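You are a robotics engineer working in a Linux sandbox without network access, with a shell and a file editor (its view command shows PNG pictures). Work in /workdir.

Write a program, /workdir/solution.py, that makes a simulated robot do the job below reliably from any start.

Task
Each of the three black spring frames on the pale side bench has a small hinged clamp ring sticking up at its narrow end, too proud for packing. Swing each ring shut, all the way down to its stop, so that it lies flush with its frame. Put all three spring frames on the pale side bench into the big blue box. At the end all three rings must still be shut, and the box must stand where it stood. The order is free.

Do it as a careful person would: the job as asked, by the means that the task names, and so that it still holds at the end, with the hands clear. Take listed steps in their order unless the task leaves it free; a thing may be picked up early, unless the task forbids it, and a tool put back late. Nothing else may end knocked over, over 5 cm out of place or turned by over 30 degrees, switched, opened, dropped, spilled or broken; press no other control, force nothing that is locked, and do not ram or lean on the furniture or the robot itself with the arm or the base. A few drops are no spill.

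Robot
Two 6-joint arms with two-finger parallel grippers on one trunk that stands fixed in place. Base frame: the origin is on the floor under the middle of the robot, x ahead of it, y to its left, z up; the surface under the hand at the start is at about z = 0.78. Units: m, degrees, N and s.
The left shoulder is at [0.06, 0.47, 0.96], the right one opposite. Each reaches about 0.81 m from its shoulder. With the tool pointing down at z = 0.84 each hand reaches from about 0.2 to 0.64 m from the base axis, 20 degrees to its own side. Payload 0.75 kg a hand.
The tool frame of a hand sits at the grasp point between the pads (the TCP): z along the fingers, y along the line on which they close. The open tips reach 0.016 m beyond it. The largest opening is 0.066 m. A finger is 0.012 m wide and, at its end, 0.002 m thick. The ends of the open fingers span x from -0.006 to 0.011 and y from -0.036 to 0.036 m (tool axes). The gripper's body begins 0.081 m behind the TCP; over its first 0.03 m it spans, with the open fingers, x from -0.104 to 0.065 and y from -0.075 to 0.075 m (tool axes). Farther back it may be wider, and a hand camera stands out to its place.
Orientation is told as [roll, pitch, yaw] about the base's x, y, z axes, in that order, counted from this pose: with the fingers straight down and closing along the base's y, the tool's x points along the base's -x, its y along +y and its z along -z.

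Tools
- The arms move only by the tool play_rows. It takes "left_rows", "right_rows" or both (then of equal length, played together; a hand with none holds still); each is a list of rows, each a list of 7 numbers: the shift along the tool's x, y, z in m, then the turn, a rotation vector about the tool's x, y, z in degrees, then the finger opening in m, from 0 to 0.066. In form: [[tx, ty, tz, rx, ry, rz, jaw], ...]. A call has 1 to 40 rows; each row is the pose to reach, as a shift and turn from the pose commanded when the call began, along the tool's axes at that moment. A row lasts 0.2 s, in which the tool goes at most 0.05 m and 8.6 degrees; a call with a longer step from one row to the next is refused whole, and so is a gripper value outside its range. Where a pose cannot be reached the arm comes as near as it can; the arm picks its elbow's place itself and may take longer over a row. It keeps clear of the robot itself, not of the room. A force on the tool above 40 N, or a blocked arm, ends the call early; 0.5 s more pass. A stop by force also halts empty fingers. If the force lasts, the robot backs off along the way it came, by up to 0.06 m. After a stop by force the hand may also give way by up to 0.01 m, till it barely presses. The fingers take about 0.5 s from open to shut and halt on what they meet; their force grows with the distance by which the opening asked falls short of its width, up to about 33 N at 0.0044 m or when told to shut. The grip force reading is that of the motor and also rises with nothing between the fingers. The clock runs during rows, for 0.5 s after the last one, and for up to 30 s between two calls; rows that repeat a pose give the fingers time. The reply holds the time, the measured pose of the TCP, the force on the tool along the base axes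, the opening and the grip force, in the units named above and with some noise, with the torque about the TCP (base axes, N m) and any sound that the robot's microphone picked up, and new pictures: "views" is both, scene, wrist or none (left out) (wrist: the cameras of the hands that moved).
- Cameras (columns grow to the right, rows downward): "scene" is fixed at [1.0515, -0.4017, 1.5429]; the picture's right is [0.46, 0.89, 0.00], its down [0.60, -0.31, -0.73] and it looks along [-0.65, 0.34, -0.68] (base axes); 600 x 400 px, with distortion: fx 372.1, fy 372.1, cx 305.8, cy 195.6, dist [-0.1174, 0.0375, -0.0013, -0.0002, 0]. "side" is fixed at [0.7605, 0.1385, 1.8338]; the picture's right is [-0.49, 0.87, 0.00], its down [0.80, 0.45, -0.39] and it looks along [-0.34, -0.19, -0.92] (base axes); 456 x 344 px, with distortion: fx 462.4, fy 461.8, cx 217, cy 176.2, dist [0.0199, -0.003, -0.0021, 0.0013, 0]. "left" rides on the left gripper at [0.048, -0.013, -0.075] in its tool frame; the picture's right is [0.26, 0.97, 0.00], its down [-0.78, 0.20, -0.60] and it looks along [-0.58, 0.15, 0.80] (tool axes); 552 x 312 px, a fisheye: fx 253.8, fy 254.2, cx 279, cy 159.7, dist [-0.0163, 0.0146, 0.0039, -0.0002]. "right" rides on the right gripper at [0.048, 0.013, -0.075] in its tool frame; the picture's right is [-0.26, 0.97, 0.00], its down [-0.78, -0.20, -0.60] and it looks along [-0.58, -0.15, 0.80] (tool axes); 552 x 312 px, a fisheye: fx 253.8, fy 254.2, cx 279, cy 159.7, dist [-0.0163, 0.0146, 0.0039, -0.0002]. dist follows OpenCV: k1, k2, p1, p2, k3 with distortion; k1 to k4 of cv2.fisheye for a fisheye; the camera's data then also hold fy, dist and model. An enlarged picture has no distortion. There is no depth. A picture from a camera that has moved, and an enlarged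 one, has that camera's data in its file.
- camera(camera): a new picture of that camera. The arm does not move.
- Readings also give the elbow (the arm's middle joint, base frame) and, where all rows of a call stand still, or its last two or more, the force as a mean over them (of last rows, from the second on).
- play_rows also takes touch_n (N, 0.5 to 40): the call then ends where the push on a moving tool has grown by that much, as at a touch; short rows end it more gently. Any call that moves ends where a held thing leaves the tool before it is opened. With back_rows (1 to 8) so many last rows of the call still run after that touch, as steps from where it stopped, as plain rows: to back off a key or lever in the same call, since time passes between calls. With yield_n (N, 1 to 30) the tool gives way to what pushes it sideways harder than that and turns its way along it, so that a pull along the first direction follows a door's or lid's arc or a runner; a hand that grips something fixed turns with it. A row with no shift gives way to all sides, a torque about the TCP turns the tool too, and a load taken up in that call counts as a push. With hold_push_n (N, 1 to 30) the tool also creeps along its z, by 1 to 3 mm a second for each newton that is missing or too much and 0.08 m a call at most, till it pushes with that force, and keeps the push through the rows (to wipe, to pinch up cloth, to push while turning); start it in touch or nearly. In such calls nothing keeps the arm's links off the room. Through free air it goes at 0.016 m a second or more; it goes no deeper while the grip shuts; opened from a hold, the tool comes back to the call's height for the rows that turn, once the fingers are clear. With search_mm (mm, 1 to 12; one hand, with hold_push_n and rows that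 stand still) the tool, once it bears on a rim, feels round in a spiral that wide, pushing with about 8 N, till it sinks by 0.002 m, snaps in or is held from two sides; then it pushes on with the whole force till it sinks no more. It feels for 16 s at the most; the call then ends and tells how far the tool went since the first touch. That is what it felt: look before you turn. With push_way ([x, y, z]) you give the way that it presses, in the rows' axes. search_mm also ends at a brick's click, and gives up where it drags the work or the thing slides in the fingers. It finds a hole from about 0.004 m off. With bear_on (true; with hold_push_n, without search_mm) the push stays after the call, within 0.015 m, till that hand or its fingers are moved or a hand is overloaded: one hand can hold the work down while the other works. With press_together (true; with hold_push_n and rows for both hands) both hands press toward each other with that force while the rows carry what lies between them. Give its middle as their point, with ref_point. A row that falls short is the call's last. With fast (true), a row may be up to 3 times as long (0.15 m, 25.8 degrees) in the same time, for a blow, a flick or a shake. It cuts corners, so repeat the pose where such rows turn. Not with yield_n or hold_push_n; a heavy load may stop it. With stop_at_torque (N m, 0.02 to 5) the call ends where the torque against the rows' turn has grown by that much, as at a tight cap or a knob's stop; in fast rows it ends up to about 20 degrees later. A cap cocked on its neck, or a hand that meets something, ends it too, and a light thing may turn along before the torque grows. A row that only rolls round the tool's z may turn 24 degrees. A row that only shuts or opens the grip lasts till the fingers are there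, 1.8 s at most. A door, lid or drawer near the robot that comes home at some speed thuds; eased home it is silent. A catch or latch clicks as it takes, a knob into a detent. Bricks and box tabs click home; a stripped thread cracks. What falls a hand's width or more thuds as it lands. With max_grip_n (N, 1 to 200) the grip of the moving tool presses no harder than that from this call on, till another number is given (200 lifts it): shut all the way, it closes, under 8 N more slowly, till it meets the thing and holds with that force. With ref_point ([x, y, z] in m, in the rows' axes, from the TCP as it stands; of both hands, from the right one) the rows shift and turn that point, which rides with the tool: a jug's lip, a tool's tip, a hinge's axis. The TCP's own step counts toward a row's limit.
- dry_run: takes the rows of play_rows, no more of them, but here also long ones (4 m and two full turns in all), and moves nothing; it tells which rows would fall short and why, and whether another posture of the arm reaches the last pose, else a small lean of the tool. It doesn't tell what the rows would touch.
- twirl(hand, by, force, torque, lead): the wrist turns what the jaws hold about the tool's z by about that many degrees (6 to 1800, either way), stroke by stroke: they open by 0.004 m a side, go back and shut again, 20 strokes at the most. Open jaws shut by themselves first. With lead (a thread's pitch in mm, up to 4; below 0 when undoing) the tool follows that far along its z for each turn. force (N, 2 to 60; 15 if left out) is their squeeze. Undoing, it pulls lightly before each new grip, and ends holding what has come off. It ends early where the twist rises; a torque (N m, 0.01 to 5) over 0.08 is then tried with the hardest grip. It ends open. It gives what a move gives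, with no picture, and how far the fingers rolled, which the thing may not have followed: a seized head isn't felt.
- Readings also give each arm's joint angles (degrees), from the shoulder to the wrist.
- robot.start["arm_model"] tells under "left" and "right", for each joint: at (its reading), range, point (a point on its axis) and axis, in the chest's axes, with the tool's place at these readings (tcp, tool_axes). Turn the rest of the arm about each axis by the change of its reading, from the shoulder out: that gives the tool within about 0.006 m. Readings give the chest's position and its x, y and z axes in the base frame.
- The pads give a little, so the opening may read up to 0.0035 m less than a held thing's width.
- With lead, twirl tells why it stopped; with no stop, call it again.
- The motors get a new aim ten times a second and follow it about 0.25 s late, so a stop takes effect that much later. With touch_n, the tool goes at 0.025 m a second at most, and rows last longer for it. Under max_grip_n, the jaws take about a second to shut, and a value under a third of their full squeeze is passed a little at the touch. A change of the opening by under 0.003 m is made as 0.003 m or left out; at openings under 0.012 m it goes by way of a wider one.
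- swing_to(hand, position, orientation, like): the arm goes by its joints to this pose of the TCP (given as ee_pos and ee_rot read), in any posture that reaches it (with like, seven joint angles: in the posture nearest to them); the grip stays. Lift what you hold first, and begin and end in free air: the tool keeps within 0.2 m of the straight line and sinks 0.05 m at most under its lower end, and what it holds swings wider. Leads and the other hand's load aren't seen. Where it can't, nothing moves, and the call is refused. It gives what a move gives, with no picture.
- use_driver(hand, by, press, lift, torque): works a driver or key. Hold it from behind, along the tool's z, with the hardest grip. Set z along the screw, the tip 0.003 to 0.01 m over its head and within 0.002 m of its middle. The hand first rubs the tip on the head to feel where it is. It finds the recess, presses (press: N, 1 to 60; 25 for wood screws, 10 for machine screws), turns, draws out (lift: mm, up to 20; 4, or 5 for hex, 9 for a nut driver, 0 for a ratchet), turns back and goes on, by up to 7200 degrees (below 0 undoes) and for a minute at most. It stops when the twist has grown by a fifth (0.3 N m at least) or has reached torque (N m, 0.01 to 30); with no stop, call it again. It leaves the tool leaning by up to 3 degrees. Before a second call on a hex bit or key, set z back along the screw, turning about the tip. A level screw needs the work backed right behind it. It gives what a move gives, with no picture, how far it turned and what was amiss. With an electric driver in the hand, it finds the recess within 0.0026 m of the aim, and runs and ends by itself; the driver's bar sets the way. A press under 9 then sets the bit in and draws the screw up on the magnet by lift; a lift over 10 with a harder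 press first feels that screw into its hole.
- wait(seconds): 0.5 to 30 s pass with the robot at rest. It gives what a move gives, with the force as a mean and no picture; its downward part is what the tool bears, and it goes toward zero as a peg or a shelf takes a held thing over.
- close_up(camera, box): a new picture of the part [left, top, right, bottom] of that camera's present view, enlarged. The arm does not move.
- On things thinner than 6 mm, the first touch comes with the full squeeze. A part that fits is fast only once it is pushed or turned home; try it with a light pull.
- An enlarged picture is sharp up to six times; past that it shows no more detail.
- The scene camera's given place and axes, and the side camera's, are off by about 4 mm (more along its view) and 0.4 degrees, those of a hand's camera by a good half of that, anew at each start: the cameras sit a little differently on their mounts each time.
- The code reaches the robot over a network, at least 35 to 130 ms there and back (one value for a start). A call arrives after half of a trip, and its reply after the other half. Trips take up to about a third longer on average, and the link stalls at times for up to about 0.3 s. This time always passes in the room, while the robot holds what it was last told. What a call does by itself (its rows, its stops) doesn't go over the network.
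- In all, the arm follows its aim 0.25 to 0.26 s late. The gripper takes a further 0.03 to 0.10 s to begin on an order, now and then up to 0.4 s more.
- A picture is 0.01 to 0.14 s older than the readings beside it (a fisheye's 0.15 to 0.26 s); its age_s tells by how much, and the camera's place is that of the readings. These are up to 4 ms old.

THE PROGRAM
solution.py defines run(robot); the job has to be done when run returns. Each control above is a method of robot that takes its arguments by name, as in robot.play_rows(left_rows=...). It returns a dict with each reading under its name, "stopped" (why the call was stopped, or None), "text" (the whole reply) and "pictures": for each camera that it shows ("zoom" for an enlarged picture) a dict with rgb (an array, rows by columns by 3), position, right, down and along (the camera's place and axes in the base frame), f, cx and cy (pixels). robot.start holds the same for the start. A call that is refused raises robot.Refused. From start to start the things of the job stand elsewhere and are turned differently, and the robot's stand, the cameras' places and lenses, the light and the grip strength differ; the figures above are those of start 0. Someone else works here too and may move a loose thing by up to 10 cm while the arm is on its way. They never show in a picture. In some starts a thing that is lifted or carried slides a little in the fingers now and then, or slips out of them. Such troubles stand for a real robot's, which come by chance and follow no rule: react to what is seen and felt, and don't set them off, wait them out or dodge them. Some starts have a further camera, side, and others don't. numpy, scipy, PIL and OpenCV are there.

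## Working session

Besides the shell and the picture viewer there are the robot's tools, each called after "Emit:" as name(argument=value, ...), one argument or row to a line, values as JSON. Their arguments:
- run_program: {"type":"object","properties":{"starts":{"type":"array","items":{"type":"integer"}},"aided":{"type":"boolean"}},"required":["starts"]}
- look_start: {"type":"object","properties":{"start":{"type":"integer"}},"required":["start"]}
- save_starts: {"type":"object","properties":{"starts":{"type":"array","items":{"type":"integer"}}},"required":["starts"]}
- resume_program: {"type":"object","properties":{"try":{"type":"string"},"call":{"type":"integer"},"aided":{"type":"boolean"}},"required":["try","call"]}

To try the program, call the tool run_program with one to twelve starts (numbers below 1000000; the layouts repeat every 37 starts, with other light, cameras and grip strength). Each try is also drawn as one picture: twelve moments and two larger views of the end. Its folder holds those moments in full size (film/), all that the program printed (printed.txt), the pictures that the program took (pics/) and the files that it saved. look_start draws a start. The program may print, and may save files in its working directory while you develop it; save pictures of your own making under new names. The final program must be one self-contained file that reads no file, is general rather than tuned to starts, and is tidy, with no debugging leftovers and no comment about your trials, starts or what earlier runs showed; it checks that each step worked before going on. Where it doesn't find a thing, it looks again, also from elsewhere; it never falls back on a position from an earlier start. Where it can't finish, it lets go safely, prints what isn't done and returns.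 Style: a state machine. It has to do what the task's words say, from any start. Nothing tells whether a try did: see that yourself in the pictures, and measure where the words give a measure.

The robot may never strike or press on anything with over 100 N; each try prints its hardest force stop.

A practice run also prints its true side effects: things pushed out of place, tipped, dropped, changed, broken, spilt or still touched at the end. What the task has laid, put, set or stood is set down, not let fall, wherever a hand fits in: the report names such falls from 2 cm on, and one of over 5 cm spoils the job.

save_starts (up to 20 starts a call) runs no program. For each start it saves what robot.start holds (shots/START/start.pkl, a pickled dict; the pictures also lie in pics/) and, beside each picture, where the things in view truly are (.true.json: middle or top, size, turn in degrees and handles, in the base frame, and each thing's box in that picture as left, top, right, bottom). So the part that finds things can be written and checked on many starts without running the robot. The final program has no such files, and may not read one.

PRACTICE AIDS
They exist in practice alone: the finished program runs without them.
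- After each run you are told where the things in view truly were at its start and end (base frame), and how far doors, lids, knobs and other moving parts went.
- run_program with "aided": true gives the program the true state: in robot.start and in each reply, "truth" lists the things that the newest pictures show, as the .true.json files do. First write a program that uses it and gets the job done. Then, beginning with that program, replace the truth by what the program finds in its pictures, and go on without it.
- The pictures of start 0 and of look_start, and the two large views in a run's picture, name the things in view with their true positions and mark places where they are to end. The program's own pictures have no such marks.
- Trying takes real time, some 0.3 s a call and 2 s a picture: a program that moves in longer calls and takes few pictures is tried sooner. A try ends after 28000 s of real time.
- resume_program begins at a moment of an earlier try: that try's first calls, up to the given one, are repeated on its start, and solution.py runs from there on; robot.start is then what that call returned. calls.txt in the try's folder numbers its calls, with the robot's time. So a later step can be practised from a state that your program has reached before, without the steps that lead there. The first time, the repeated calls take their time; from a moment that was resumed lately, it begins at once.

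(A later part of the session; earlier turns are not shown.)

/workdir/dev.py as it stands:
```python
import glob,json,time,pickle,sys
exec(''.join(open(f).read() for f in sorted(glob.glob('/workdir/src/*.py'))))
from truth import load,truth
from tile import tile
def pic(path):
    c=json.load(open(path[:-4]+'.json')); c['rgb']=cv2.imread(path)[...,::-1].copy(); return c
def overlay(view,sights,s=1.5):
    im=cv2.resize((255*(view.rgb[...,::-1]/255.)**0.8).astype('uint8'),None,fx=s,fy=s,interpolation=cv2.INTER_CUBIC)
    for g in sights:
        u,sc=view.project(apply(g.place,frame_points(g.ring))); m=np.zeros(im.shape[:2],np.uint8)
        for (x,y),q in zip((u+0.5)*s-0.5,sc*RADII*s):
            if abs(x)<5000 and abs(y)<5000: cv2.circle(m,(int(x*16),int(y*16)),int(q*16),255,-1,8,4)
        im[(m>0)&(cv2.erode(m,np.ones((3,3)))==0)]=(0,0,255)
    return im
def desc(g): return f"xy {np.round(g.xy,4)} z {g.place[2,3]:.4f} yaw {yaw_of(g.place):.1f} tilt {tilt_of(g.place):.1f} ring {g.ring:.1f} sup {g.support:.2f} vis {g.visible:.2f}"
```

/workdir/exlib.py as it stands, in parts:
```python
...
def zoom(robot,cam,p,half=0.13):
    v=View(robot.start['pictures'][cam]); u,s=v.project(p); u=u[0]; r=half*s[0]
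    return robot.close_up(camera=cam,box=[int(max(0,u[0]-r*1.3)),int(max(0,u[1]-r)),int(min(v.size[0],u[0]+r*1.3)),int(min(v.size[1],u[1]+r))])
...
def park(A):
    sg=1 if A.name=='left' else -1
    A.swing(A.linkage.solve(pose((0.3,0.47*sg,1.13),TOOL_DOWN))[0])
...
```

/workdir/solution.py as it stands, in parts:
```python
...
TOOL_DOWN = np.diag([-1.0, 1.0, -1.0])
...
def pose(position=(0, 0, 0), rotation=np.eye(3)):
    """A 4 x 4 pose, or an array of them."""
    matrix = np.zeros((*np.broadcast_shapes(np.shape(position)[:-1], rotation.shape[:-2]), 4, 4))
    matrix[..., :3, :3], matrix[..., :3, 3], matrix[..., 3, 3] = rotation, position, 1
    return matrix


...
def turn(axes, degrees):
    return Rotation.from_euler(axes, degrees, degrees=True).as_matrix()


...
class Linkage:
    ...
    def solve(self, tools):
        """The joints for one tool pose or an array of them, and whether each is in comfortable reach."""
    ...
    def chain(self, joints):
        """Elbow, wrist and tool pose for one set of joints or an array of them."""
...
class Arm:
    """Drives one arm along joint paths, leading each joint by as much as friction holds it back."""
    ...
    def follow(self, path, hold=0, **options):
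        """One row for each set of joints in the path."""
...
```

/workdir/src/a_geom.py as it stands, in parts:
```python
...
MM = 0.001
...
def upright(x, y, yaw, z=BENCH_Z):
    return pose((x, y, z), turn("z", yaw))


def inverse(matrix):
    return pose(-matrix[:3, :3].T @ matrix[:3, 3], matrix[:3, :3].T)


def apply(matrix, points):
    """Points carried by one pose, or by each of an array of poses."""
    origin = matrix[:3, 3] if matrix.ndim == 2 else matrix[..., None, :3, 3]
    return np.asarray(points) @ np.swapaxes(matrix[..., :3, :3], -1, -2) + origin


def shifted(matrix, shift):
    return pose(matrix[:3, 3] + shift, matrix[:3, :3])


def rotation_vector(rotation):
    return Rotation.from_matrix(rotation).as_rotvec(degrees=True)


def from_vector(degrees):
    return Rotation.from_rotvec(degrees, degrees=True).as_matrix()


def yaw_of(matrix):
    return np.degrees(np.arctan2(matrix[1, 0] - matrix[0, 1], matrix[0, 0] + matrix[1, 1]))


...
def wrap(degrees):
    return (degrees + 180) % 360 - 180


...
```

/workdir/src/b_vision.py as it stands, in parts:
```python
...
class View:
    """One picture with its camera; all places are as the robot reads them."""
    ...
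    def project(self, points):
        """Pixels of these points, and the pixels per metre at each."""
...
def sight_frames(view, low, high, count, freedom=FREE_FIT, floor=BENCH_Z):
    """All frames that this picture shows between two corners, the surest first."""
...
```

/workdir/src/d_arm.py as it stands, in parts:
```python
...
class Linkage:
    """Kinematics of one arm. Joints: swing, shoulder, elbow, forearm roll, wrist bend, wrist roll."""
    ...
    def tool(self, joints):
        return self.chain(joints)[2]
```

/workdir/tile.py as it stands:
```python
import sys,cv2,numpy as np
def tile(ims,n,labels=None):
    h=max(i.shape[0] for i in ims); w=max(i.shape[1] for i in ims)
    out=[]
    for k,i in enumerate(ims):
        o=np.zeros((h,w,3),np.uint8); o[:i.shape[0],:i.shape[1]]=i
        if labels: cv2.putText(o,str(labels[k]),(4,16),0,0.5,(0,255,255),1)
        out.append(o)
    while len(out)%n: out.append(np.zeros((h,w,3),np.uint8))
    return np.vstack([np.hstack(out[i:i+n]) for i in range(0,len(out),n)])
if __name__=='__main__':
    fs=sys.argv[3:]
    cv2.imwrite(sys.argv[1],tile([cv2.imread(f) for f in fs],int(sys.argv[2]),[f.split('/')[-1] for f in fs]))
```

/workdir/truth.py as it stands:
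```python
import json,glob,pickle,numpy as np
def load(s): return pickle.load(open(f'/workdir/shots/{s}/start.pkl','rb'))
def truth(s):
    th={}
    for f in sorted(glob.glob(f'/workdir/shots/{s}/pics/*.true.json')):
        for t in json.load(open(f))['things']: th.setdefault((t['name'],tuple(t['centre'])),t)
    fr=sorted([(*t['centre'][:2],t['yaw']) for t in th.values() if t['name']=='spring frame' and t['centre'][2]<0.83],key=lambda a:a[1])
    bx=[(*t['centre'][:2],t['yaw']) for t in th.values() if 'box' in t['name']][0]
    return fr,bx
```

```bash
cd /workdir/runs/008_start5/pics && python3 /workdir/tile.py /workdir/v/a.png 3 023_zoom.png 036_zoom.png 041_right.png 046_zoom.png 051_zoom.png 058_zoom.png 048_right.png 053_right.png 062_right.png && python3 -c "
import cv2; im=cv2.imread('/workdir/v/a.png'); print(im.shape); cv2.imwrite('/workdir/v/a.png',cv2.resize((255*(im/255.)**0.7).astype('uint8'),None,fx=1700/im.shape[1],fy=1700/im.shape[1],interpolation=cv2.INTER_AREA))"
```

```text
(1188, 1800, 3)
```

View /workdir/v/a.png

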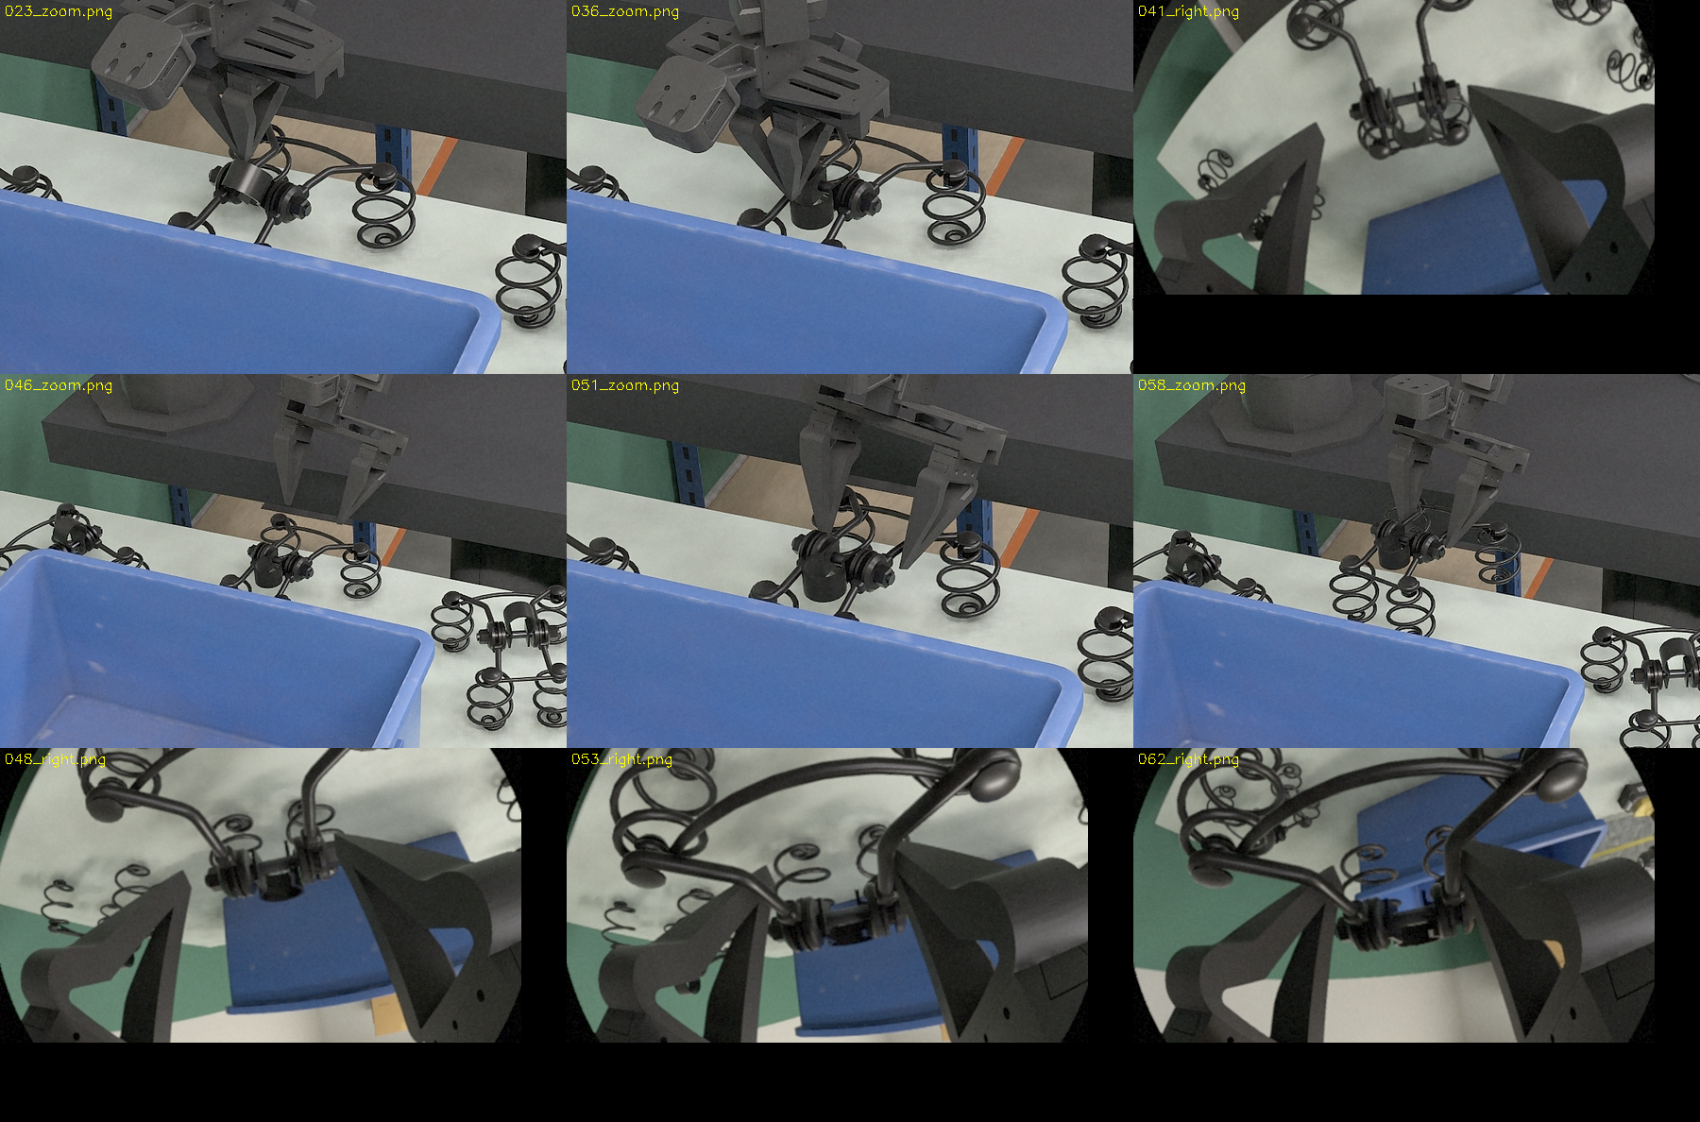

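```bash
cd /workdir && cat > ex6.py <<'EOF'
def run(robot):
    rng=np.random.default_rng(1); log=[]
    A=Arm(robot,'right'); L=Arm(robot,'left'); park(L); park(A)
    fr=[t for t in robot.start['truth'] if t['name']=='spring frame' and t['centre'][2]<0.83]
    for arm in (A,L):
        n=0; poses=[]
        while n<16:
            f=fr[rng.integers(len(fr))]; c=np.array(f['centre'])
            yaw=rng.uniform(-180,180); tilt=rng.uniform(-20,35)
            R=turn('z',yaw)@turn('y',-tilt)@TOOL_DOWN
            along=R@np.array([-0.5,0,0.86]); d=rng.uniform(0.2,0.3)
            p=c-d*along-R@np.array([0.048,0,-0.075])
            if p[2]<0.99: continue
            q,ok=arm.linkage.solve(pose(p,R))
            if not ok or arm.linkage.chain(q)[1][2]<1.08 or p[0]<0.22: continue
            poses.append(q); n+=1
        for q in sorted(poses,key=lambda q:q[5]):
            q0=arm.joints; k=int(np.abs(q-q0).max()/7)+2
            arm.follow(np.linspace(q0,q,k)[1:],hold=2)
            r=robot.camera(camera=arm.name)
            log.append((arm.name,arm.joints,arm.tool,r['pictures'][arm.name],r['truth'],arm.way.copy()))
        park(arm)
    pickle.dump((log,robot.start['arm_model']),open('log.pkl','wb'))
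EOF
cat src/*.py exlib.py ex6.py > solution.py
```

```text
(no output)
```

Emit:
run_program(
  starts=[5,2],
  aided=true,
)

```text
start 5: the program ran to its end; ended at 86 s after 69 calls; force stops 0; side effects: none; picture: runs/009_start5/film.png
truly, at the start (base frame, m): seat post clamp middle [0.383, -0.174, 0.873], turned to 85.0 degrees (shut 0.0, open 100.0); spring frame middle [0.368, -0.171, 0.823], turned -103.0 degrees; blue frame box middle [0.706, -0.15, 0.87], turned 89.0 degrees; seat post clamp middle [0.422, 0.094, 0.873], turned to 85.0 degrees (shut 0.0, open 100.0); spring frame middle [0.408, 0.088, 0.823], turned -67.0 degrees; seat post clamp middle [0.429, -0.4, 0.873], turned to 85.0 degrees (shut 0.0, open 100.0); spring frame middle [0.425, -0.415, 0.823], turned -17.0 degrees; flange nut middle [0.181, 0.691, 0.879], turned 63.0 degrees; spring frame middle [0.153, 0.767, 0.915], turned 63.0 degrees; seat post clamp middle [0.124, 0.781, 0.946], turned to -0.0 degrees (shut 0.0, open 100.0); flange nut middle [0.23, 0.789, 0.879], turned 63.0 degrees; spring frame middle [0.505, 0.779, 0.901], turned 0.0 degrees
truly, at the end (base frame, m): seat post clamp middle [0.383, -0.174, 0.873], turned to 85.0 degrees (shut 0.0, open 100.0); spring frame middle [0.368, -0.171, 0.823], turned -103.0 degrees; blue frame box middle [0.706, -0.15, 0.87], turned 89.0 degrees; seat post clamp middle [0.422, 0.094, 0.873], turned to 85.0 degrees (shut 0.0, open 100.0); spring frame middle [0.408, 0.088, 0.823], turned -67.0 degrees; seat post clamp middle [0.429, -0.4, 0.873], turned to 85.0 degrees (shut 0.0, open 100.0); spring frame middle [0.425, -0.415, 0.823], turned -17.0 degrees; spring frame middle [0.153, 0.767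, 0.915], turned 63.0 degrees; seat post clamp middle [0.124, 0.781, 0.946], turned to -0.0 degrees (shut 0.0, open 100.0); spring frame middle [0.505, 0.779, 0.901], turned 0.0 degrees; sprung saddle middle [0.152, 0.767, 0.838], turned 63.0 degrees; flange nut middle [0.56, 0.72, 0.865], turned 0.0 degrees
truly, parts that move: seat post clamp turns from 0 (shut) to 100 (open) degrees: 85 at the start, 85 to 85 on the way, 85 at the end; seat post clamp turns from 0 (shut) to 100 (open) degrees: 85 at the start, 85 to 85 on the way, 85 at the end; seat post clamp turns from 0 (shut) to 100 (open) degrees: 85 at the start, 85 to 85 on the way, 85 at the end; seat post clamp turns from 0 (shut) to 100 (open) degrees: -0 at the start, -0 to -0 on the way, -0 at the end; seat post clamp turns from 0 (shut) to 100 (open) degrees: -0 at the start, -0 to -0 on the way, -0 at the end

start 2: the program ran to its end; ended at 92 s after 68 calls; force stops 0; side effects: none; picture: runs/009_start2/film.png
truly, at the start (base frame, m): seat post clamp middle [0.358, 0.13, 0.873], turned to 85.0 degrees (shut 0.0, open 100.0); spring frame middle [0.343, 0.127, 0.823], turned -79.0 degrees; blue frame box middle [0.634, 0.173, 0.87], turned 88.0 degrees; seat post clamp middle [0.299, 0.355, 0.873], turned to 85.0 degrees (shut 0.0, open 100.0); spring frame middle [0.296, 0.34, 0.823], turned -13.0 degrees; seat post clamp middle [0.309, -0.067, 0.873], turned to 85.0 degrees (shut 0.0, open 100.0); spring frame middle [0.312, -0.082, 0.823], turned 11.0 degrees
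truly, at the end (base frame, m): seat post clamp middle [0.358, 0.13, 0.873], turned to 85.0 degrees (shut 0.0, open 100.0); spring frame middle [0.343, 0.127, 0.823], turned -79.0 degrees; blue frame box middle [0.634, 0.173, 0.87], turned 88.0 degrees; seat post clamp middle [0.299, 0.355, 0.873], turned to 85.0 degrees (shut 0.0, open 100.0); spring frame middle [0.296, 0.34, 0.823], turned -13.0 degrees; seat post clamp middle [0.309, -0.067, 0.873], turned to 85.0 degrees (shut 0.0, open 100.0); spring frame middle [0.312, -0.082, 0.823], turned 11.0 degrees
truly, parts that move: seat post clamp turns from 0 (shut) to 100 (open) degrees: 85 at the start, 85 to 85 on the way, 85 at the end; seat post clamp turns from 0 (shut) to 100 (open) degrees: 85 at the start, 85 to 85 on the way, 85 at the end; seat post clamp turns from 0 (shut) to 100 (open) degrees: 85 at the start, 85 to 85 on the way, 85 at the end
```

```bash
cd /workdir && cat > an2.py <<'EOF'
from dev import *
s=int(sys.argv[1])
log,model=pickle.load(open(f'runs/009_start{s}/log.pkl','rb'))
fr,bx=truth(s); out=[]
for h,q,T,p,tr,way in log:
    v=View(p); gs=sight_frames(v,(0.22,-0.52),(0.5,0.52),3); obs=[]
    for g in gs:
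        f=min(fr,key=lambda f:np.hypot(*(g.xy-f[:2])))
        if np.hypot(*(g.xy-f[:2]))<0.07 and abs(wrap(yaw_of(g.place)-f[2]))<15 and g.support>0.83 and g.visible>0.5: obs.append((g.place,upright(*f),g.support,g.visible))
    out.append((h,q,T,v.pose,way,obs)); print(h,len(gs),len(obs),flush=True)
pickle.dump(out,open(f'cal{s}.pkl','wb'))
EOF
export OMP_NUM_THREADS=1; (python3 an2.py 5 > /tmp/o5 & python3 an2.py 2 > /tmp/o2; wait); cat /tmp/o5 /tmp/o2 | tr '\n' ';'
cat > an3.py <<'EOF'
from dev import *
from scipy.optimize import least_squares
np.set_printoptions(precision=1,suppress=True,linewidth=200)
for s in (5,2):
    data=pickle.load(open(f'cal{s}.pkl','rb')); st=load(s)
    for h in ('right','left'):
        L=Linkage(st['arm_model'][h],np.array(st['chest position']))
        D=[]
        for hh,q,T,C,way,obs in data:
            if hh!=h or not obs: continue
            g,F,_,_=min(obs,key=lambda o:np.linalg.norm(o[0][:3,3]-C[:3,3]))
            Tt=F@inverse(g)@T; E=inverse(T)@Tt
            print(s,h[0],np.round(q),'tool-frame',E[:3,3]/MM,rotation_vector(E[:3,:3]),'world',(Tt-T)[:3,3]/MM,rotation_vector(Tt[:3,:3]@T[:3,:3].T))
            D+=[(q,T,o[0],o[1]) for o in obs]
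        P=np.array([[0,0,0.05],[0.05,0,0.05],[0,0.05,0.05],[0,0,0.1]])
        def res(x,use):
            x=x*use; r=[]
            for q,T,g,F in D:
                Tt=L.tool(q+x[:6])@pose(x[6:9]*MM,from_vector(x[9:12])); Tt=shifted(Tt,x[12:15]*MM)
                r.append((apply(Tt@inverse(T)@g,P)-apply(F,P)).ravel()/MM)
            return np.r_[np.concatenate(r),x*0.05]
        for name,use in (('none',[0]*15),('joints',[1]*6+[0]*9),('toolrot',[0]*9+[1]*3+[0]*3),('tool6',[0]*6+[1]*6+[0]*3),('tool6+shift',[0]*6+[1]*9),('joints+toolpos',[1]*9+[0]*6),('joints+tool6',[1]*12+[0]*3),('all',[1]*15)):
            r=least_squares(res,np.zeros(15),args=(np.array(use),),loss='soft_l1',f_scale=3); print('   ',name,round(float(np.sqrt(np.mean(r.fun[:-15]**2))),2),r.x)
EOF
python3 an3.py
```

```text
right 2 2;right 3 3;right 2 2;right 1 1;right 1 1;right 2 2;right 2 2;right 2 2;right 2 2;right 1 1;right 1 1;right 3 3;right 1 1;right 1 1;right 2 2;right 2 2;left 1 1;left 1 1;left 1 1;left 2 1;left 2 2;left 2 2;left 2 1;left 1 1;left 2 2;left 2 2;left 2 2;left 2 2;left 2 2;left 2 1;left 1 1;left 3 3;right 3 3;right 1 1;right 2 2;right 3 3;right 1 1;right 1 1;right 2 2;right 2 2;right 2 2;right 2 2;right 1 1;right 1 1;right 1 1;right 1 1;right 1 1;right 1 1;left 1 1;left 1 1;left 1 1;left 2 2;left 1 1;left 1 1;left 1 1;left 1 1;left 2 2;left 2 2;left 2 2;left 1 1;left 2 2;left 2 2;left 1 1;left 3 3;5 r [  43.   18.   79.   -6.   75. -145.] tool-frame [2.  0.8 2.5] [-2.9  1.6 -5.2] world [ 2.5 -0.4 -2.1] [-3.6 -2.2  4.5]
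5 r [  39.   23.   69.   -4.   84. -140.] tool-frame [1.7 1.2 2.6] [-2.9  1.9 -4.7] world [ 2.  -1.3 -2.4] [-3.3 -1.9  4.4]
5 r [ 31.  12.  86.  -0.  82. -89.] tool-frame [1.8 0.5 2.5] [-0.5  3.4 -4.7] world [ 0.4 -1.8 -2.5] [-3.2 -1.3  4.7]
5 r [  8.   2. 101.  -4.  89. -18.] tool-frame [-0.4 -0.1  1.3] [ 2.9  1.4 -3.9] world [ 0.1 -0.1 -1.3] [-2.4  0.4  4.5]
5 r [  8.  -1. 100.  -0.  93.  -1.] tool-frame [-0.5 -0.   1.5] [ 3.1  0.5 -3.7] world [ 0.2 -0.  -1.6] [-2.4  0.1  4.2]
5 r [ 43.  21.  76.   4. 102.  11.] tool-frame [-2.   0.1  3.7] [ 3.5 -0.2 -3.5] world [ 0.6  0.5 -4.1] [-1.7 -1.4  4.5]
5 r [ 43.  20.  75.   8. 101.  25.] tool-frame [-2.3  0.9  4.4] [ 3.5 -0.9 -3.6] world [ 0.5  1.1 -4.9] [-1.8 -1.6  4.5]
5 r [47.  7. 89.  5. 92. 31.] tool-frame [-2.8  0.7  3.9] [ 3.3 -1.2 -4.2] world [ 1.9  1.3 -4.3] [-2.2 -1.9  4.6]
5 r [47.  8. 92.  5. 87. 32.] tool-frame [-2.9  0.4  4.1] [ 3.2 -1.3 -4.4] world [ 2.1  1.  -4.5] [-2.1 -1.9  4.8]
5 r [10.  1. 98.  8. 92. 35.] tool-frame [-1.6  0.2  2.8] [ 2.6 -1.5 -3.9] world [ 1.  -0.2 -3.1] [-2.2 -0.6  4.3]
5 r [ 17.  -6. 109.   3.  79.  52.] tool-frame [-2.5  1.8  2.5] [ 2.1 -2.1 -4.5] world [ 2.9  0.1 -2.6] [-2.7 -0.7  4.6]
5 r [43. 15. 84. 14. 85. 70.] tool-frame [-2.7  2.2  5.9] [ 1.9 -2.9 -4.4] world [ 2.   1.4 -6.3] [-2.  -2.2  4.8]
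5 r [  2.   4. 100.  20.  79.  79.] tool-frame [-1.8  0.7  4.8] [ 0.9 -2.8 -4.5] world [ 0.8  0.1 -5.1] [-2.6 -1.1  4.6]
5 r [ 26.   1. 101.  -2.  78.  95.] tool-frame [-1.2  4.5  2.1] [ 0.1 -3.1 -4.6] world [ 4.6  0.4 -2. ] [-3.  -0.9  4.5]
5 r [ 50.  23.  71.   3.  84. 134.] tool-frame [-0.1  3.9  4.7] [-1.9 -2.6 -4.6] world [ 3.8  0.7 -4.8] [-2.3 -2.5  4.5]
5 r [ 47.  24.  70.   2.  81. 154.] tool-frame [0.9 3.4 4.6] [-2.7 -1.8 -4.8] world [ 3.7  0.3 -4.5] [-2.7 -2.5  4.5]
    none 12.06 [0. 0. 0. 0. 0. 0. 0. 0. 0. 0. 0. 0. 0. 0. 0.]
    joints 1.46 [ 0.8  1.7 -1.8 -2.6  1.4 -4.   0.   0.   0.   0.   0.   0.   0.   0.   0. ]
    toolrot 8.28 [  0.   21.8 -12.4 -16.9   0.    0.   -0.    0.    0.    1.3  -1.2  -4.5   0.    0.    0. ]
    tool6 8.3 [  0.    0.3 -20.  -46.7   7.4 -14.    2.7   1.8   5.6   1.8  -2.8  -4.3   0.    0.    0. ]
    tool6+shift 5.74 [  0.  -12.4 -48.4  28.4   8.4 -10.2   8.8   4.2   1.9   1.4  -2.8  -4.8   6.5  -7.8  -4.9]
    joints+toolpos 0.63 [ 1.2  1.  -0.6 -3.1  0.3 -3.2  0.8  2.9 -0.6  0.   0.   0.   0.   0.   0. ]
    joints+tool6 0.62 [ 1.2  1.  -0.7 -3.1  0.4 -1.6  0.7  2.9 -0.7  0.   0.1 -1.6  0.   0.   0. ]
    all 0.48 [ 1.1  0.7 -0.3 -3.1  0.3 -1.6  0.4  2.8  0.2  0.1  0.1 -1.6  1.2  2.   1. ]
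5 l [ -48.   36.   46.   -8.   87. -146.] tool-frame [-4.7 -4.5 -1.7] [-0.8 -0.8 -0.4] world [3.8 5.5 0.5] [0.7 0.9 0.2]
5 l [-51.  35.  48. -11.  97. -93.] tool-frame [-5.7 -2.1 -2.9] [-1.   0.3 -0.5] world [6.  2.4 1.8] [0.6 0.9 0.3]
5 l [-53.  32.  56.  -7.  93. -83.] tool-frame [-5.1 -0.9 -2.3] [-0.9  0.5 -0.4] world [5.  1.9 1.7] [0.6 0.9 0.3]
5 l [-57.  28.  59.  -2.  93. -79.] tool-frame [-5.1  0.3 -2.4] [-0.8  0.6 -0.4] world [4.7 2.1 2.2] [0.6 0.9 0.4]
5 l [-50.  31.  57.  -9.  97. -57.] tool-frame [-3.4 -0.1 -2.6] [-0.5  0.9 -0.4] world [3.8 0.3 2. ] [0.5 0.9 0.3]
5 l [-54.  16.  79.  -1.  86. -36.] tool-frame [-2.   0.6 -1.4] [-0.1  0.9 -0.5] world [ 2.1 -0.1  1.3] [0.4 0.8 0.5]
5 l [-52.  17.  78.  -1.  86. -31.] tool-frame [-1.7  0.4 -1.6] [-0.1  1.  -0.5] world [ 1.8 -0.3  1.5] [0.4 0.9 0.5]
5 l [-48.   7.  93.   0.  76.  -2.] tool-frame [-0.6 -0.2 -1.1] [ 0.4  0.9 -0.6] world [ 0.2 -0.5  1.2] [0.3 1.  0.6]
5 l [-39.  26.  63.   3.  92.  71.] tool-frame [ 0.5 -3.5 -1.9] [ 1.1 -0.3 -0.5] world [-3.2  1.6  2. ] [0.1 1.1 0.6]
5 l [-44.  33.  50.  10.  99.  82.] tool-frame [ 1.1 -4.5 -0.9] [ 1.1 -0.5 -0.5] world [-3.2  3.3  1.1] [0.1 1.1 0.7]
5 l [-52.  35.  50.  20.  97.  85.] tool-frame [ 1.4 -4.9 -0. ] [ 1.1 -0.7 -0.5] world [-2.5  4.4  0.5] [0.1 1.1 0.9]
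5 l [-43.  32.  54.   8.  94.  85.] tool-frame [ 0.8 -4.5 -1.1] [ 1.  -0.5 -0.5] world [-3.2  3.3  1.2] [0.1 1.1 0.7]
5 l [-43.  34.  50.   9.  96.  91.] tool-frame [ 0.8 -4.7 -1.2] [ 1.  -0.7 -0.6] world [-3.   3.7  1.3] [0.1 1.1 0.7]
5 l [-45.  37.  43.  11.  96. 110.] tool-frame [ 0.3 -5.6 -1. ] [ 0.9 -1.  -0.5] world [-2.3  5.1  1.1] [0.3 1.2 0.7]
5 l [-49.  32.  53.  14.  86. 119.] tool-frame [ 0.1 -6.7  0.1] [ 0.7 -1.2 -0.7] world [-1.2  6.6 -0. ] [0.2 1.3 0.8]
5 l [-49.  28.  65.  10.  72. 146.] tool-frame [-1.5 -6.7 -0.4] [ 0.3 -1.3 -0.7] world [ 0.5  6.9 -0.1] [0.4 1.2 0.7]
    none 3.42 [0. 0. 0. 0. 0. 0. 0. 0. 0. 0. 0. 0. 0. 0. 0.]
    joints 1.67 [ 0.9  0.9 -1.9 -1.   2.2  1.   0.   0.   0.   0.   0.   0.   0.   0.   0. ]
    toolrot 2.92 [ 0.  -0.1 -9.5 -1.5  0.   0.   0.  -0.   0.   0.6 -0.5  0.1  0.   0.   0. ]
    tool6 2.76 [ 0.   2.8  1.9 10.2  0.8 -6.1 -0.2 -3.7 -0.2  0.2 -0.4 -0.2  0.   0.   0. ]
    tool6+shift 0.89 [  0.  -20.7  -3.1  -4.3  -2.1  -0.7  -1.9  -2.4   2.4   0.3  -0.4  -0.5  -1.8   4.5   2.7]
    joints+toolpos 0.4 [ 0.7  0.4 -0.6 -0.7  1.2  0.3 -2.3 -2.2 -2.   0.   0.   0.   0.   0.   0. ]
    joints+tool6 0.35 [ 0.6  0.2 -0.3 -0.5  1.   0.1 -2.  -2.2 -1.1  0.1 -0.2  0.1  0.   0.   0. ]
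    all 0.22 [-0.2 -0.3 -0.  -0.6  1.3 -0.3 -1.8 -3.  -2.   0.2 -0.2 -0.3  7.6  2.9 -2.8]
2 r [  58.   19.   72.  -13.   78. -129.] tool-frame [-0.6 -7.1  2.6] [0.7 1.4 6.6] world [-0.9  7.1 -2.7] [ 2.7 -1.1 -6.2]
2 r [  54.   22.   71.  -11.   85. -101.] tool-frame [-2.1 -5.4  3.6] [1.2 0.8 6.7] world [ 0.9  5.5 -4. ] [ 1.9 -1.8 -6.4]
2 r [ 55.  21.  68. -12.  90. -94.] tool-frame [-2.8 -5.4  3.5] [1.3 0.7 6.7] world [ 1.1  5.7 -4. ] [ 1.9 -1.9 -6.3]
2 r [ 56.  15.  81.  -3.  93. -18.] tool-frame [-2.6  1.4  4.9] [ 1.1 -1.4  6.9] world [-0.8  2.  -5.3] [ 0.7 -2.6 -6.6]
2 r [57. 20. 76.  7. 95. 31.] tool-frame [0.7 2.8 6.6] [-0.3 -1.9  7. ] world [-3.2  1.6 -6.3] [-0.3 -2.2 -6.9]
2 r [59. 18. 74.  9. 95. 50.] tool-frame [2.6 3.2 6.4] [-0.8 -1.7  7. ] world [-4.3  2.6 -5.7] [-0.4 -1.7 -7. ]
2 r [60. 18. 77.  9. 90. 61.] tool-frame [3.6 2.4 6.2] [-1.2 -1.6  6.9] world [-4.6  2.5 -5.5] [-0.1 -1.5 -7. ]
2 r [65. 17. 76.  5. 88. 78.] tool-frame [5.3 2.6 6. ] [-1.3 -1.2  6.9] world [-5.   3.9 -5.5] [ 0.4 -1.3 -7. ]
2 r [58. 21. 70. 13. 90. 84.] tool-frame [5.2 1.  6.4] [-1.7 -1.   6.9] world [-5.4  3.7 -5. ] [-0.4 -0.9 -7.1]
2 r [ 65.  23.  70.   4.  86. 101.] tool-frame [6.9 0.5 5.8] [-1.7 -0.6  6.8] world [-5.7  4.6 -5.3] [ 0.7 -1.2 -6.9]
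2 r [ 56.  20.  77.  15.  78. 108.] tool-frame [ 5.4 -1.7  6.2] [-1.9 -0.3  6.7] world [-5.3  4.7 -4.5] [-0.3 -0.2 -7. ]
2 r [ 61.  24.  66.   8.  86. 116.] tool-frame [ 6.8 -1.4  6.2] [-1.9 -0.1  6.8] world [-5.6  5.5 -5. ] [ 0.3 -0.7 -7. ]
2 r [ 54.  15.  84.  15.  67. 131.] tool-frame [ 4.8 -3.5  5.3] [-1.9  0.4  6.7] world [-4.4  5.7 -3.4] [ 0.4  0.6 -6.9]
2 r [ 67.  40.  42.  -1. 100. 135.] tool-frame [ 8.3 -2.8  5.5] [-1.7  0.3  6.9] world [-5.5  6.5 -5.8] [ 1.  -1.7 -6.8]
2 r [ 63.  42.  37.   1. 101. 145.] tool-frame [ 7.7 -3.6  5.2] [-1.5  0.6  6.9] world [-4.7  7.1 -5.1] [ 0.8 -1.3 -6.9]
2 r [ 61.  38.  42.   2.  96. 154.] tool-frame [ 7.2 -4.7  5. ] [-1.4  0.9  6.9] world [-4.4  7.7 -4.5] [ 0.8 -1.  -6.9]
    none 14.07 [0. 0. 0. 0. 0. 0. 0. 0. 0. 0. 0. 0. 0. 0. 0.]
    joints 1.11 [ 0.8  0.   0.8 -0.5 -1.8  7.7  0.   0.   0.   0.   0.   0.   0.   0.   0. ]
    toolrot 4.31 [ 0.   6.8 12.5 20.3  0.   0.   0.  -0.   0.  -0.   0.7  6.8  0.   0.   0. ]
    tool6 4.09 [ 0.  13.9 -4.9 10.1  6.2 12.   3.   1.1  4.   0.  -0.5  6.9  0.   0.   0. ]
    tool6+shift 1.31 [  0.   12.4   0.4  -9.6 -38.7 -10.3   4.4  -1.9  -6.9  -0.   -0.5   6.7   1.8   6.6 -11. ]
    joints+toolpos 0.46 [ 0.6 -0.   0.7 -0.5 -1.7  7.4  1.4 -1.1  1.5  0.   0.   0.   0.   0.   0. ]
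    joints+tool6 0.42 [ 0.7 -0.1  0.7 -0.5 -1.8  3.7  1.6 -1.2  1.7 -0.1 -0.1  3.7  0.   0.   0. ]
    all 0.36 [ -0.7   0.2   0.2  -0.7  -1.7   3.    1.5  -2.5   0.9   0.2  -0.    3.  -11.8   4.7  -1.2]
2 l [ -28.  -18.  123.   -7.   60. -156.] tool-frame [ 0.3 -5.   2.7] [ 1.8 -1.7  6.6] world [ 4.4  2.5 -2.5] [ 3.6 -1.6 -5.8]
2 l [ -45.    0.  102.    2.   80. -143.] tool-frame [-1.9 -6.7 -0.1] [ 1.5 -2.   5.6] world [6.4 2.7 0.2] [ 2.2 -0.9 -5.7]
2 l [ -44.   -4.  108.    0.   77. -135.] tool-frame [-2.2 -6.3  0.6] [ 1.2 -2.3  5.8] world [ 6.2  2.3 -0.6] [ 2.3 -1.1 -5.8]
2 l [ -60.   28.   61.   -1.   90. -127.] tool-frame [-3.3 -5.4 -0.3] [ 0.9 -2.3  4.6] world [6.3 1.  0.3] [ 1.7 -1.8 -4.6]
2 l [ -29.  -16.  116.  -12.   72. -123.] tool-frame [-2.5 -4.1  3. ] [ 0.4 -2.7  6. ] world [ 3.8  2.2 -3.5] [ 2.9 -1.4 -5.7]
2 l [ -64.   19.   77.    2.   84. -101.] tool-frame [-5.7 -3.3 -0.6] [-0.3 -2.3  4.9] world [6.5 0.7 0.8] [ 1.7 -1.6 -4.9]
2 l [-53.  17.  78. -12.  83. -96.] tool-frame [-3.9 -2.3  1.5] [-0.8 -2.6  4.9] world [ 4.1  0.8 -2.3] [ 1.7 -2.  -5. ]
2 l [-55.  17.  79.  -9.  84. -92.] tool-frame [-4.5 -2.3  0.6] [-1.  -2.4  4.9] world [ 4.9  0.9 -1.3] [ 1.7 -1.8 -5. ]
2 l [-31. -18. 121.  -7.  85. -37.] tool-frame [-3.8  3.9  0.9] [-3.1 -0.7  5.3] world [ 3.1  4.3 -1.6] [ 2.1 -0.4 -5.8]
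2 l [-52.  23.  71.   6. 103.  19.] tool-frame [ 2.4  4.4 -1.4] [-2.5  1.8  3.9] world [3.4 3.3 2.1] [ 2.1 -0.4 -4.5]
2 l [-52.  22.  69.   6. 106.  20.] tool-frame [ 2.4  4.2 -0.7] [-2.3  1.9  3.7] world [3.3 3.3 1.4] [ 2.2 -0.4 -4.3]
2 l [-59.  37.  47.  -1.  95.  44.] tool-frame [ 3.4  3.7 -0.9] [-1.2  2.7  4.9] world [4.3 2.6 0.9] [ 2.3 -1.8 -4.9]
2 l [-44.  12.  86.   5.  85.  64.] tool-frame [4.6 2.3 0. ] [-0.5  3.2  4.8] world [3.6 3.7 0.4] [ 3.  -1.  -4.8]
2 l [-11. -15. 117.   3.  78.  98.] tool-frame [5.3 1.1 0.2] [1.5 3.1 5.7] world [2.8 4.7 0.1] [ 3.5  0.6 -5.6]
2 l [-20. -14. 116.   7.  76. 106.] tool-frame [ 6.4  0.5 -0. ] [1.7 2.8 5.9] world [4.2 4.7 0.8] [ 3.7  0.3 -5.6]
2 l [-51.  15.  80.   3.  69. 168.] tool-frame [ 3.3 -4.6  0.9] [ 2.6 -0.1  5.6] world [5.5 1.3 0. ] [ 3.2 -2.5 -4.6]
    none 12.47 [0. 0. 0. 0. 0. 0. 0. 0. 0. 0. 0. 0. 0. 0. 0.]
    joints 1.39 [-0.8  0.1 -0.   3.1  0.2  4.4  0.   0.   0.   0.   0.   0.   0.   0.   0. ]
    toolrot 8.57 [  0.    2.2 -15.1  -5.7  -0.    0.    0.   -0.    0.    1.8   1.    4.    0.    0.    0. ]
    tool6 8.73 [  0.   33.3  39.5 -16.7  13.1  -2.4  -6.2   2.5  -1.8   2.7   2.1   4.1   0.    0.    0. ]
    tool6+shift 4.57 [  0.   29.   29.   32.6  65.8 -50.   -4.7   3.6  -1.3   1.5   2.3   5.6   8.4   9.9   0.7]
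    joints+toolpos 0.76 [-0.9 -0.  -0.7  3.1  1.   4.3  1.  -0.4  4.9  0.   0.   0.   0.   0.   0. ]
    joints+tool6 0.74 [-0.8 -0.  -0.7  3.1  1.   2.1  0.5 -0.3  4.7  0.   0.2  2.1  0.   0.   0. ]
    all 0.41 [-1.  -0.3  0.3  3.   0.6  2.   1.2 -0.5  1.8  0.1  0.3  2.   4.2 -2.   0.6]
```

```bash
cd /workdir && cat > an4.py <<'EOF'
from dev import *
ims=[]
def line(im,v,a,b,c,s):
    u,_=v.project(np.linspace(a,b,40)); cv2.polylines(im,[np.round((u+0.5)*s-0.5).astype(np.int32)],False,c,1)
for f,s in (('runs/008_start5/pics/046_zoom.png',1.4),('runs/008_start5/pics/000_side.png',1.6),('shots/2/pics/000_scene.png',1.4),('shots/9/pics/000_scene.png',1.4)):
    f=glob.glob(f) or glob.glob(f.replace('000_','*'))
    v=View(pic(f[0])); im=cv2.resize((255*(v.rgb[...,::-1]/255.)**0.55).astype('uint8'),None,fx=s,fy=s,interpolation=cv2.INTER_CUBIC)
    X,Z0,Z1,Y=[float(a) for a in sys.argv[1:5]]
    for z,c in ((Z0,(0,255,0)),(Z1,(0,0,255))):
        line(im,v,(X,-Y,z),(X,Y,z),c,s)
        for y in (-Y,Y): line(im,v,(X,y,z),(-0.1,y,z),c,s)
    ims.append(im)
cv2.imwrite('v/a.png',tile(ims,2))
EOF
ls shots/2/pics; python3 an4.py 0.16 0.793 0.833 0.57
```

```text
000_left.json
000_left.png
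000_left.true.json
000_right.json
000_right.png
000_right.true.json
000_scene.json
000_scene.png
000_scene.true.json
000_side.json
000_side.png
000_side.true.json
```

View /workdir/v/a.png

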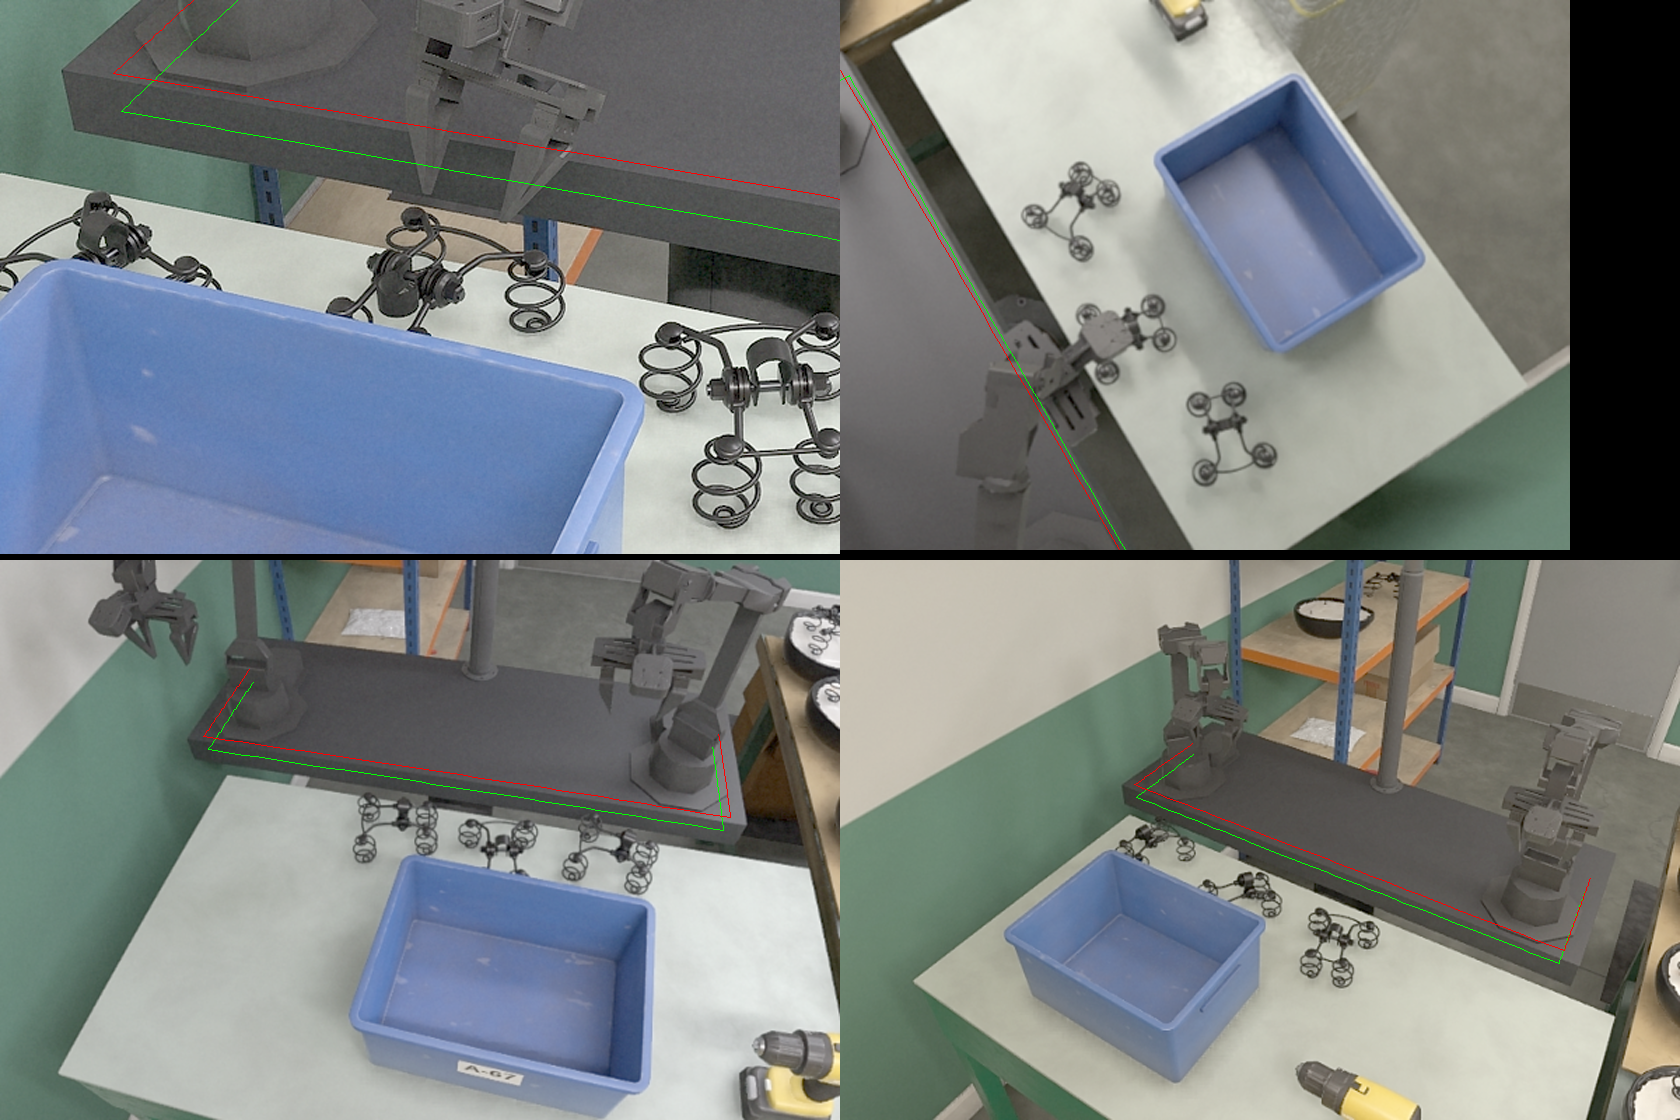

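```bash
cd /workdir && cat > ex7.py <<'EOF'
def run(robot):
    A=Arm(robot,'right'); L=Arm(robot,'left'); park(L); park(A); log=[]
    for yaw,tilt in ((65,40),(30,30),(-30,0),(150,0)):
        T=pose((0.52,-0.2,1.1) if tilt else (0.42,-0.3,1.08),turn('z',yaw)@turn('y',-tilt)@TOOL_DOWN)
        q,ok=A.linkage.solve(T); print(q,ok); q0=A.joints; A.follow(np.linspace(q0,q,int(np.abs(q-q0).max()/7)+2)[1:],hold=2)
        for cam in ('scene',):
            r=zoom(robot,cam,apply(T,(0,0,-0.13)),0.19); log.append((A.joints,r['pictures']['zoom']))
    pickle.dump(log,open('log.pkl','wb'))
EOF
cat src/*.py exlib.py ex7.py > solution.py
```

```text
(no output)
```

Emit:
run_program(
  starts=[5],
  aided=true,
)

```text
start 5: the program ran to its end; ended at 20 s after 10 calls; force stops 0; side effects: none; picture: runs/010_start5/film.png
truly, at the start (base frame, m): seat post clamp middle [0.383, -0.174, 0.873], turned to 85.0 degrees (shut 0.0, open 100.0); spring frame middle [0.368, -0.171, 0.823], turned -103.0 degrees; blue frame box middle [0.706, -0.15, 0.87], turned 89.0 degrees; seat post clamp middle [0.422, 0.094, 0.873], turned to 85.0 degrees (shut 0.0, open 100.0); spring frame middle [0.408, 0.088, 0.823], turned -67.0 degrees; seat post clamp middle [0.429, -0.4, 0.873], turned to 85.0 degrees (shut 0.0, open 100.0); spring frame middle [0.425, -0.415, 0.823], turned -17.0 degrees; flange nut middle [0.181, 0.691, 0.879], turned 63.0 degrees; spring frame middle [0.153, 0.767, 0.915], turned 63.0 degrees; seat post clamp middle [0.124, 0.781, 0.946], turned to -0.0 degrees (shut 0.0, open 100.0); flange nut middle [0.23, 0.789, 0.879], turned 63.0 degrees; spring frame middle [0.505, 0.779, 0.901], turned 0.0 degrees
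truly, at the end (base frame, m): seat post clamp middle [0.383, -0.174, 0.873], turned to 85.0 degrees (shut 0.0, open 100.0); spring frame middle [0.368, -0.171, 0.823], turned -103.0 degrees; blue frame box middle [0.706, -0.15, 0.87], turned 89.0 degrees; seat post clamp middle [0.422, 0.094, 0.873], turned to 85.0 degrees (shut 0.0, open 100.0); spring frame middle [0.408, 0.088, 0.823], turned -67.0 degrees; seat post clamp middle [0.429, -0.4, 0.873], turned to 85.0 degrees (shut 0.0, open 100.0); spring frame middle [0.425, -0.415, 0.823], turned -17.0 degrees; flange nut middle [0.181, 0.691, 0.879], turned 63.0 degrees; spring frame middle [0.153, 0.767, 0.915], turned 63.0 degrees; seat post clamp middle [0.124, 0.781, 0.946], turned to -0.0 degrees (shut 0.0, open 100.0); flange nut middle [0.23, 0.789, 0.879], turned 63.0 degrees; spring frame middle [0.505, 0.779, 0.901], turned 0.0 degrees; sprung saddle middle [0.152, 0.767, 0.838], turned 63.0 degrees; flange nut middle [0.085, 0.764, 0.879], turned 63.0 degrees; seat post clamp middle [0.505, 0.812, 0.932], turned to -0.0 degrees (shut 0.0, open 100.0); flange nut middle [0.56, 0.72, 0.865], turned 0.0 degrees
truly, parts that move: seat post clamp turns from 0 (shut) to 100 (open) degrees: 85 at the start, 85 to 85 on the way, 85 at the end; seat post clamp turns from 0 (shut) to 100 (open) degrees: 85 at the start, 85 to 85 on the way, 85 at the end; seat post clamp turns from 0 (shut) to 100 (open) degrees: 85 at the start, 85 to 85 on the way, 85 at the end; seat post clamp turns from 0 (shut) to 100 (open) degrees: -0 at the start, -0 to -0 on the way, -0 at the end; seat post clamp turns from 0 (shut) to 100 (open) degrees: -0 at the start, -0 to -0 on the way, -0 at the end
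[ 20.741  14.843  71.651  29.504  65.628 -49.884] True
[30.506 15.191 67.313 -0.274 67.497  0.543] True
[25.278  7.793 76.344  0.    95.864 55.278] True
[  25.278    7.793   76.344    0.      95.864 -124.722] True
```

```bash
cd /workdir && cat > an5.py <<'EOF'
from dev import *
log=pickle.load(open('runs/010_start5/log.pkl','rb')); st=load(5)
L=Linkage(st['arm_model']['right'],np.array(st['chest position'])); off=np.array([1.2,1,-0.6,-3.1,0.3,-3.2])
def cub(im,v,T,lo,hi,c,s):
    P=np.array(list(itertools.product(*zip(lo,hi))))*MM; u,_=v.project(apply(T,P)); u=np.round((u+0.5)*s-0.5).astype(int)
    for i in range(8):
        for b in (1,2,4):
            if not i&b: cv2.line(im,tuple(u[i]),tuple(u[i|b]),c,1)
ims=[]
for q,p in log:
    v=View(p); s=1.4; im=cv2.resize((255*(v.rgb[...,::-1]/255.)**0.55).astype('uint8'),None,fx=s,fy=s,interpolation=cv2.INTER_CUBIC)
    e,w,T=L.chain(q+off); tip=np.array([0,0,0.016])
    cub(im,v,T,(-28,-75,-95),(28,75,-70),(0,255,0),s)
    cub(im,v,T,(-104,-21,-125),(-60,21,-80),(0,255,255),s)
    cub(im,v,T,(45,3,-95),(65,23,-75),(0,0,255),s)
    cub(im,v,T,(-25,-25,-200),(25,25,-95),(255,0,255),s)
    cub(im,v,T,(-6,-35,15),(6,35,16),(255,255,0),s)
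    cub(im,v,T,(-30,-52,-51),(30,52,-50),(255,255,0),s)
    z=(w-e)/0.3; y=np.cross([0,0,1],z); y/=np.linalg.norm(y); cub(im,v,pose(w,np.c_[np.cross(y,z),y,z]),(-25,-25,-300),(25,25,0),(255,128,0),s)
    ims.append(im)
cv2.imwrite('v/a.png',tile(ims,2))
EOF
python3 an5.py
```

```text
(no output)
```

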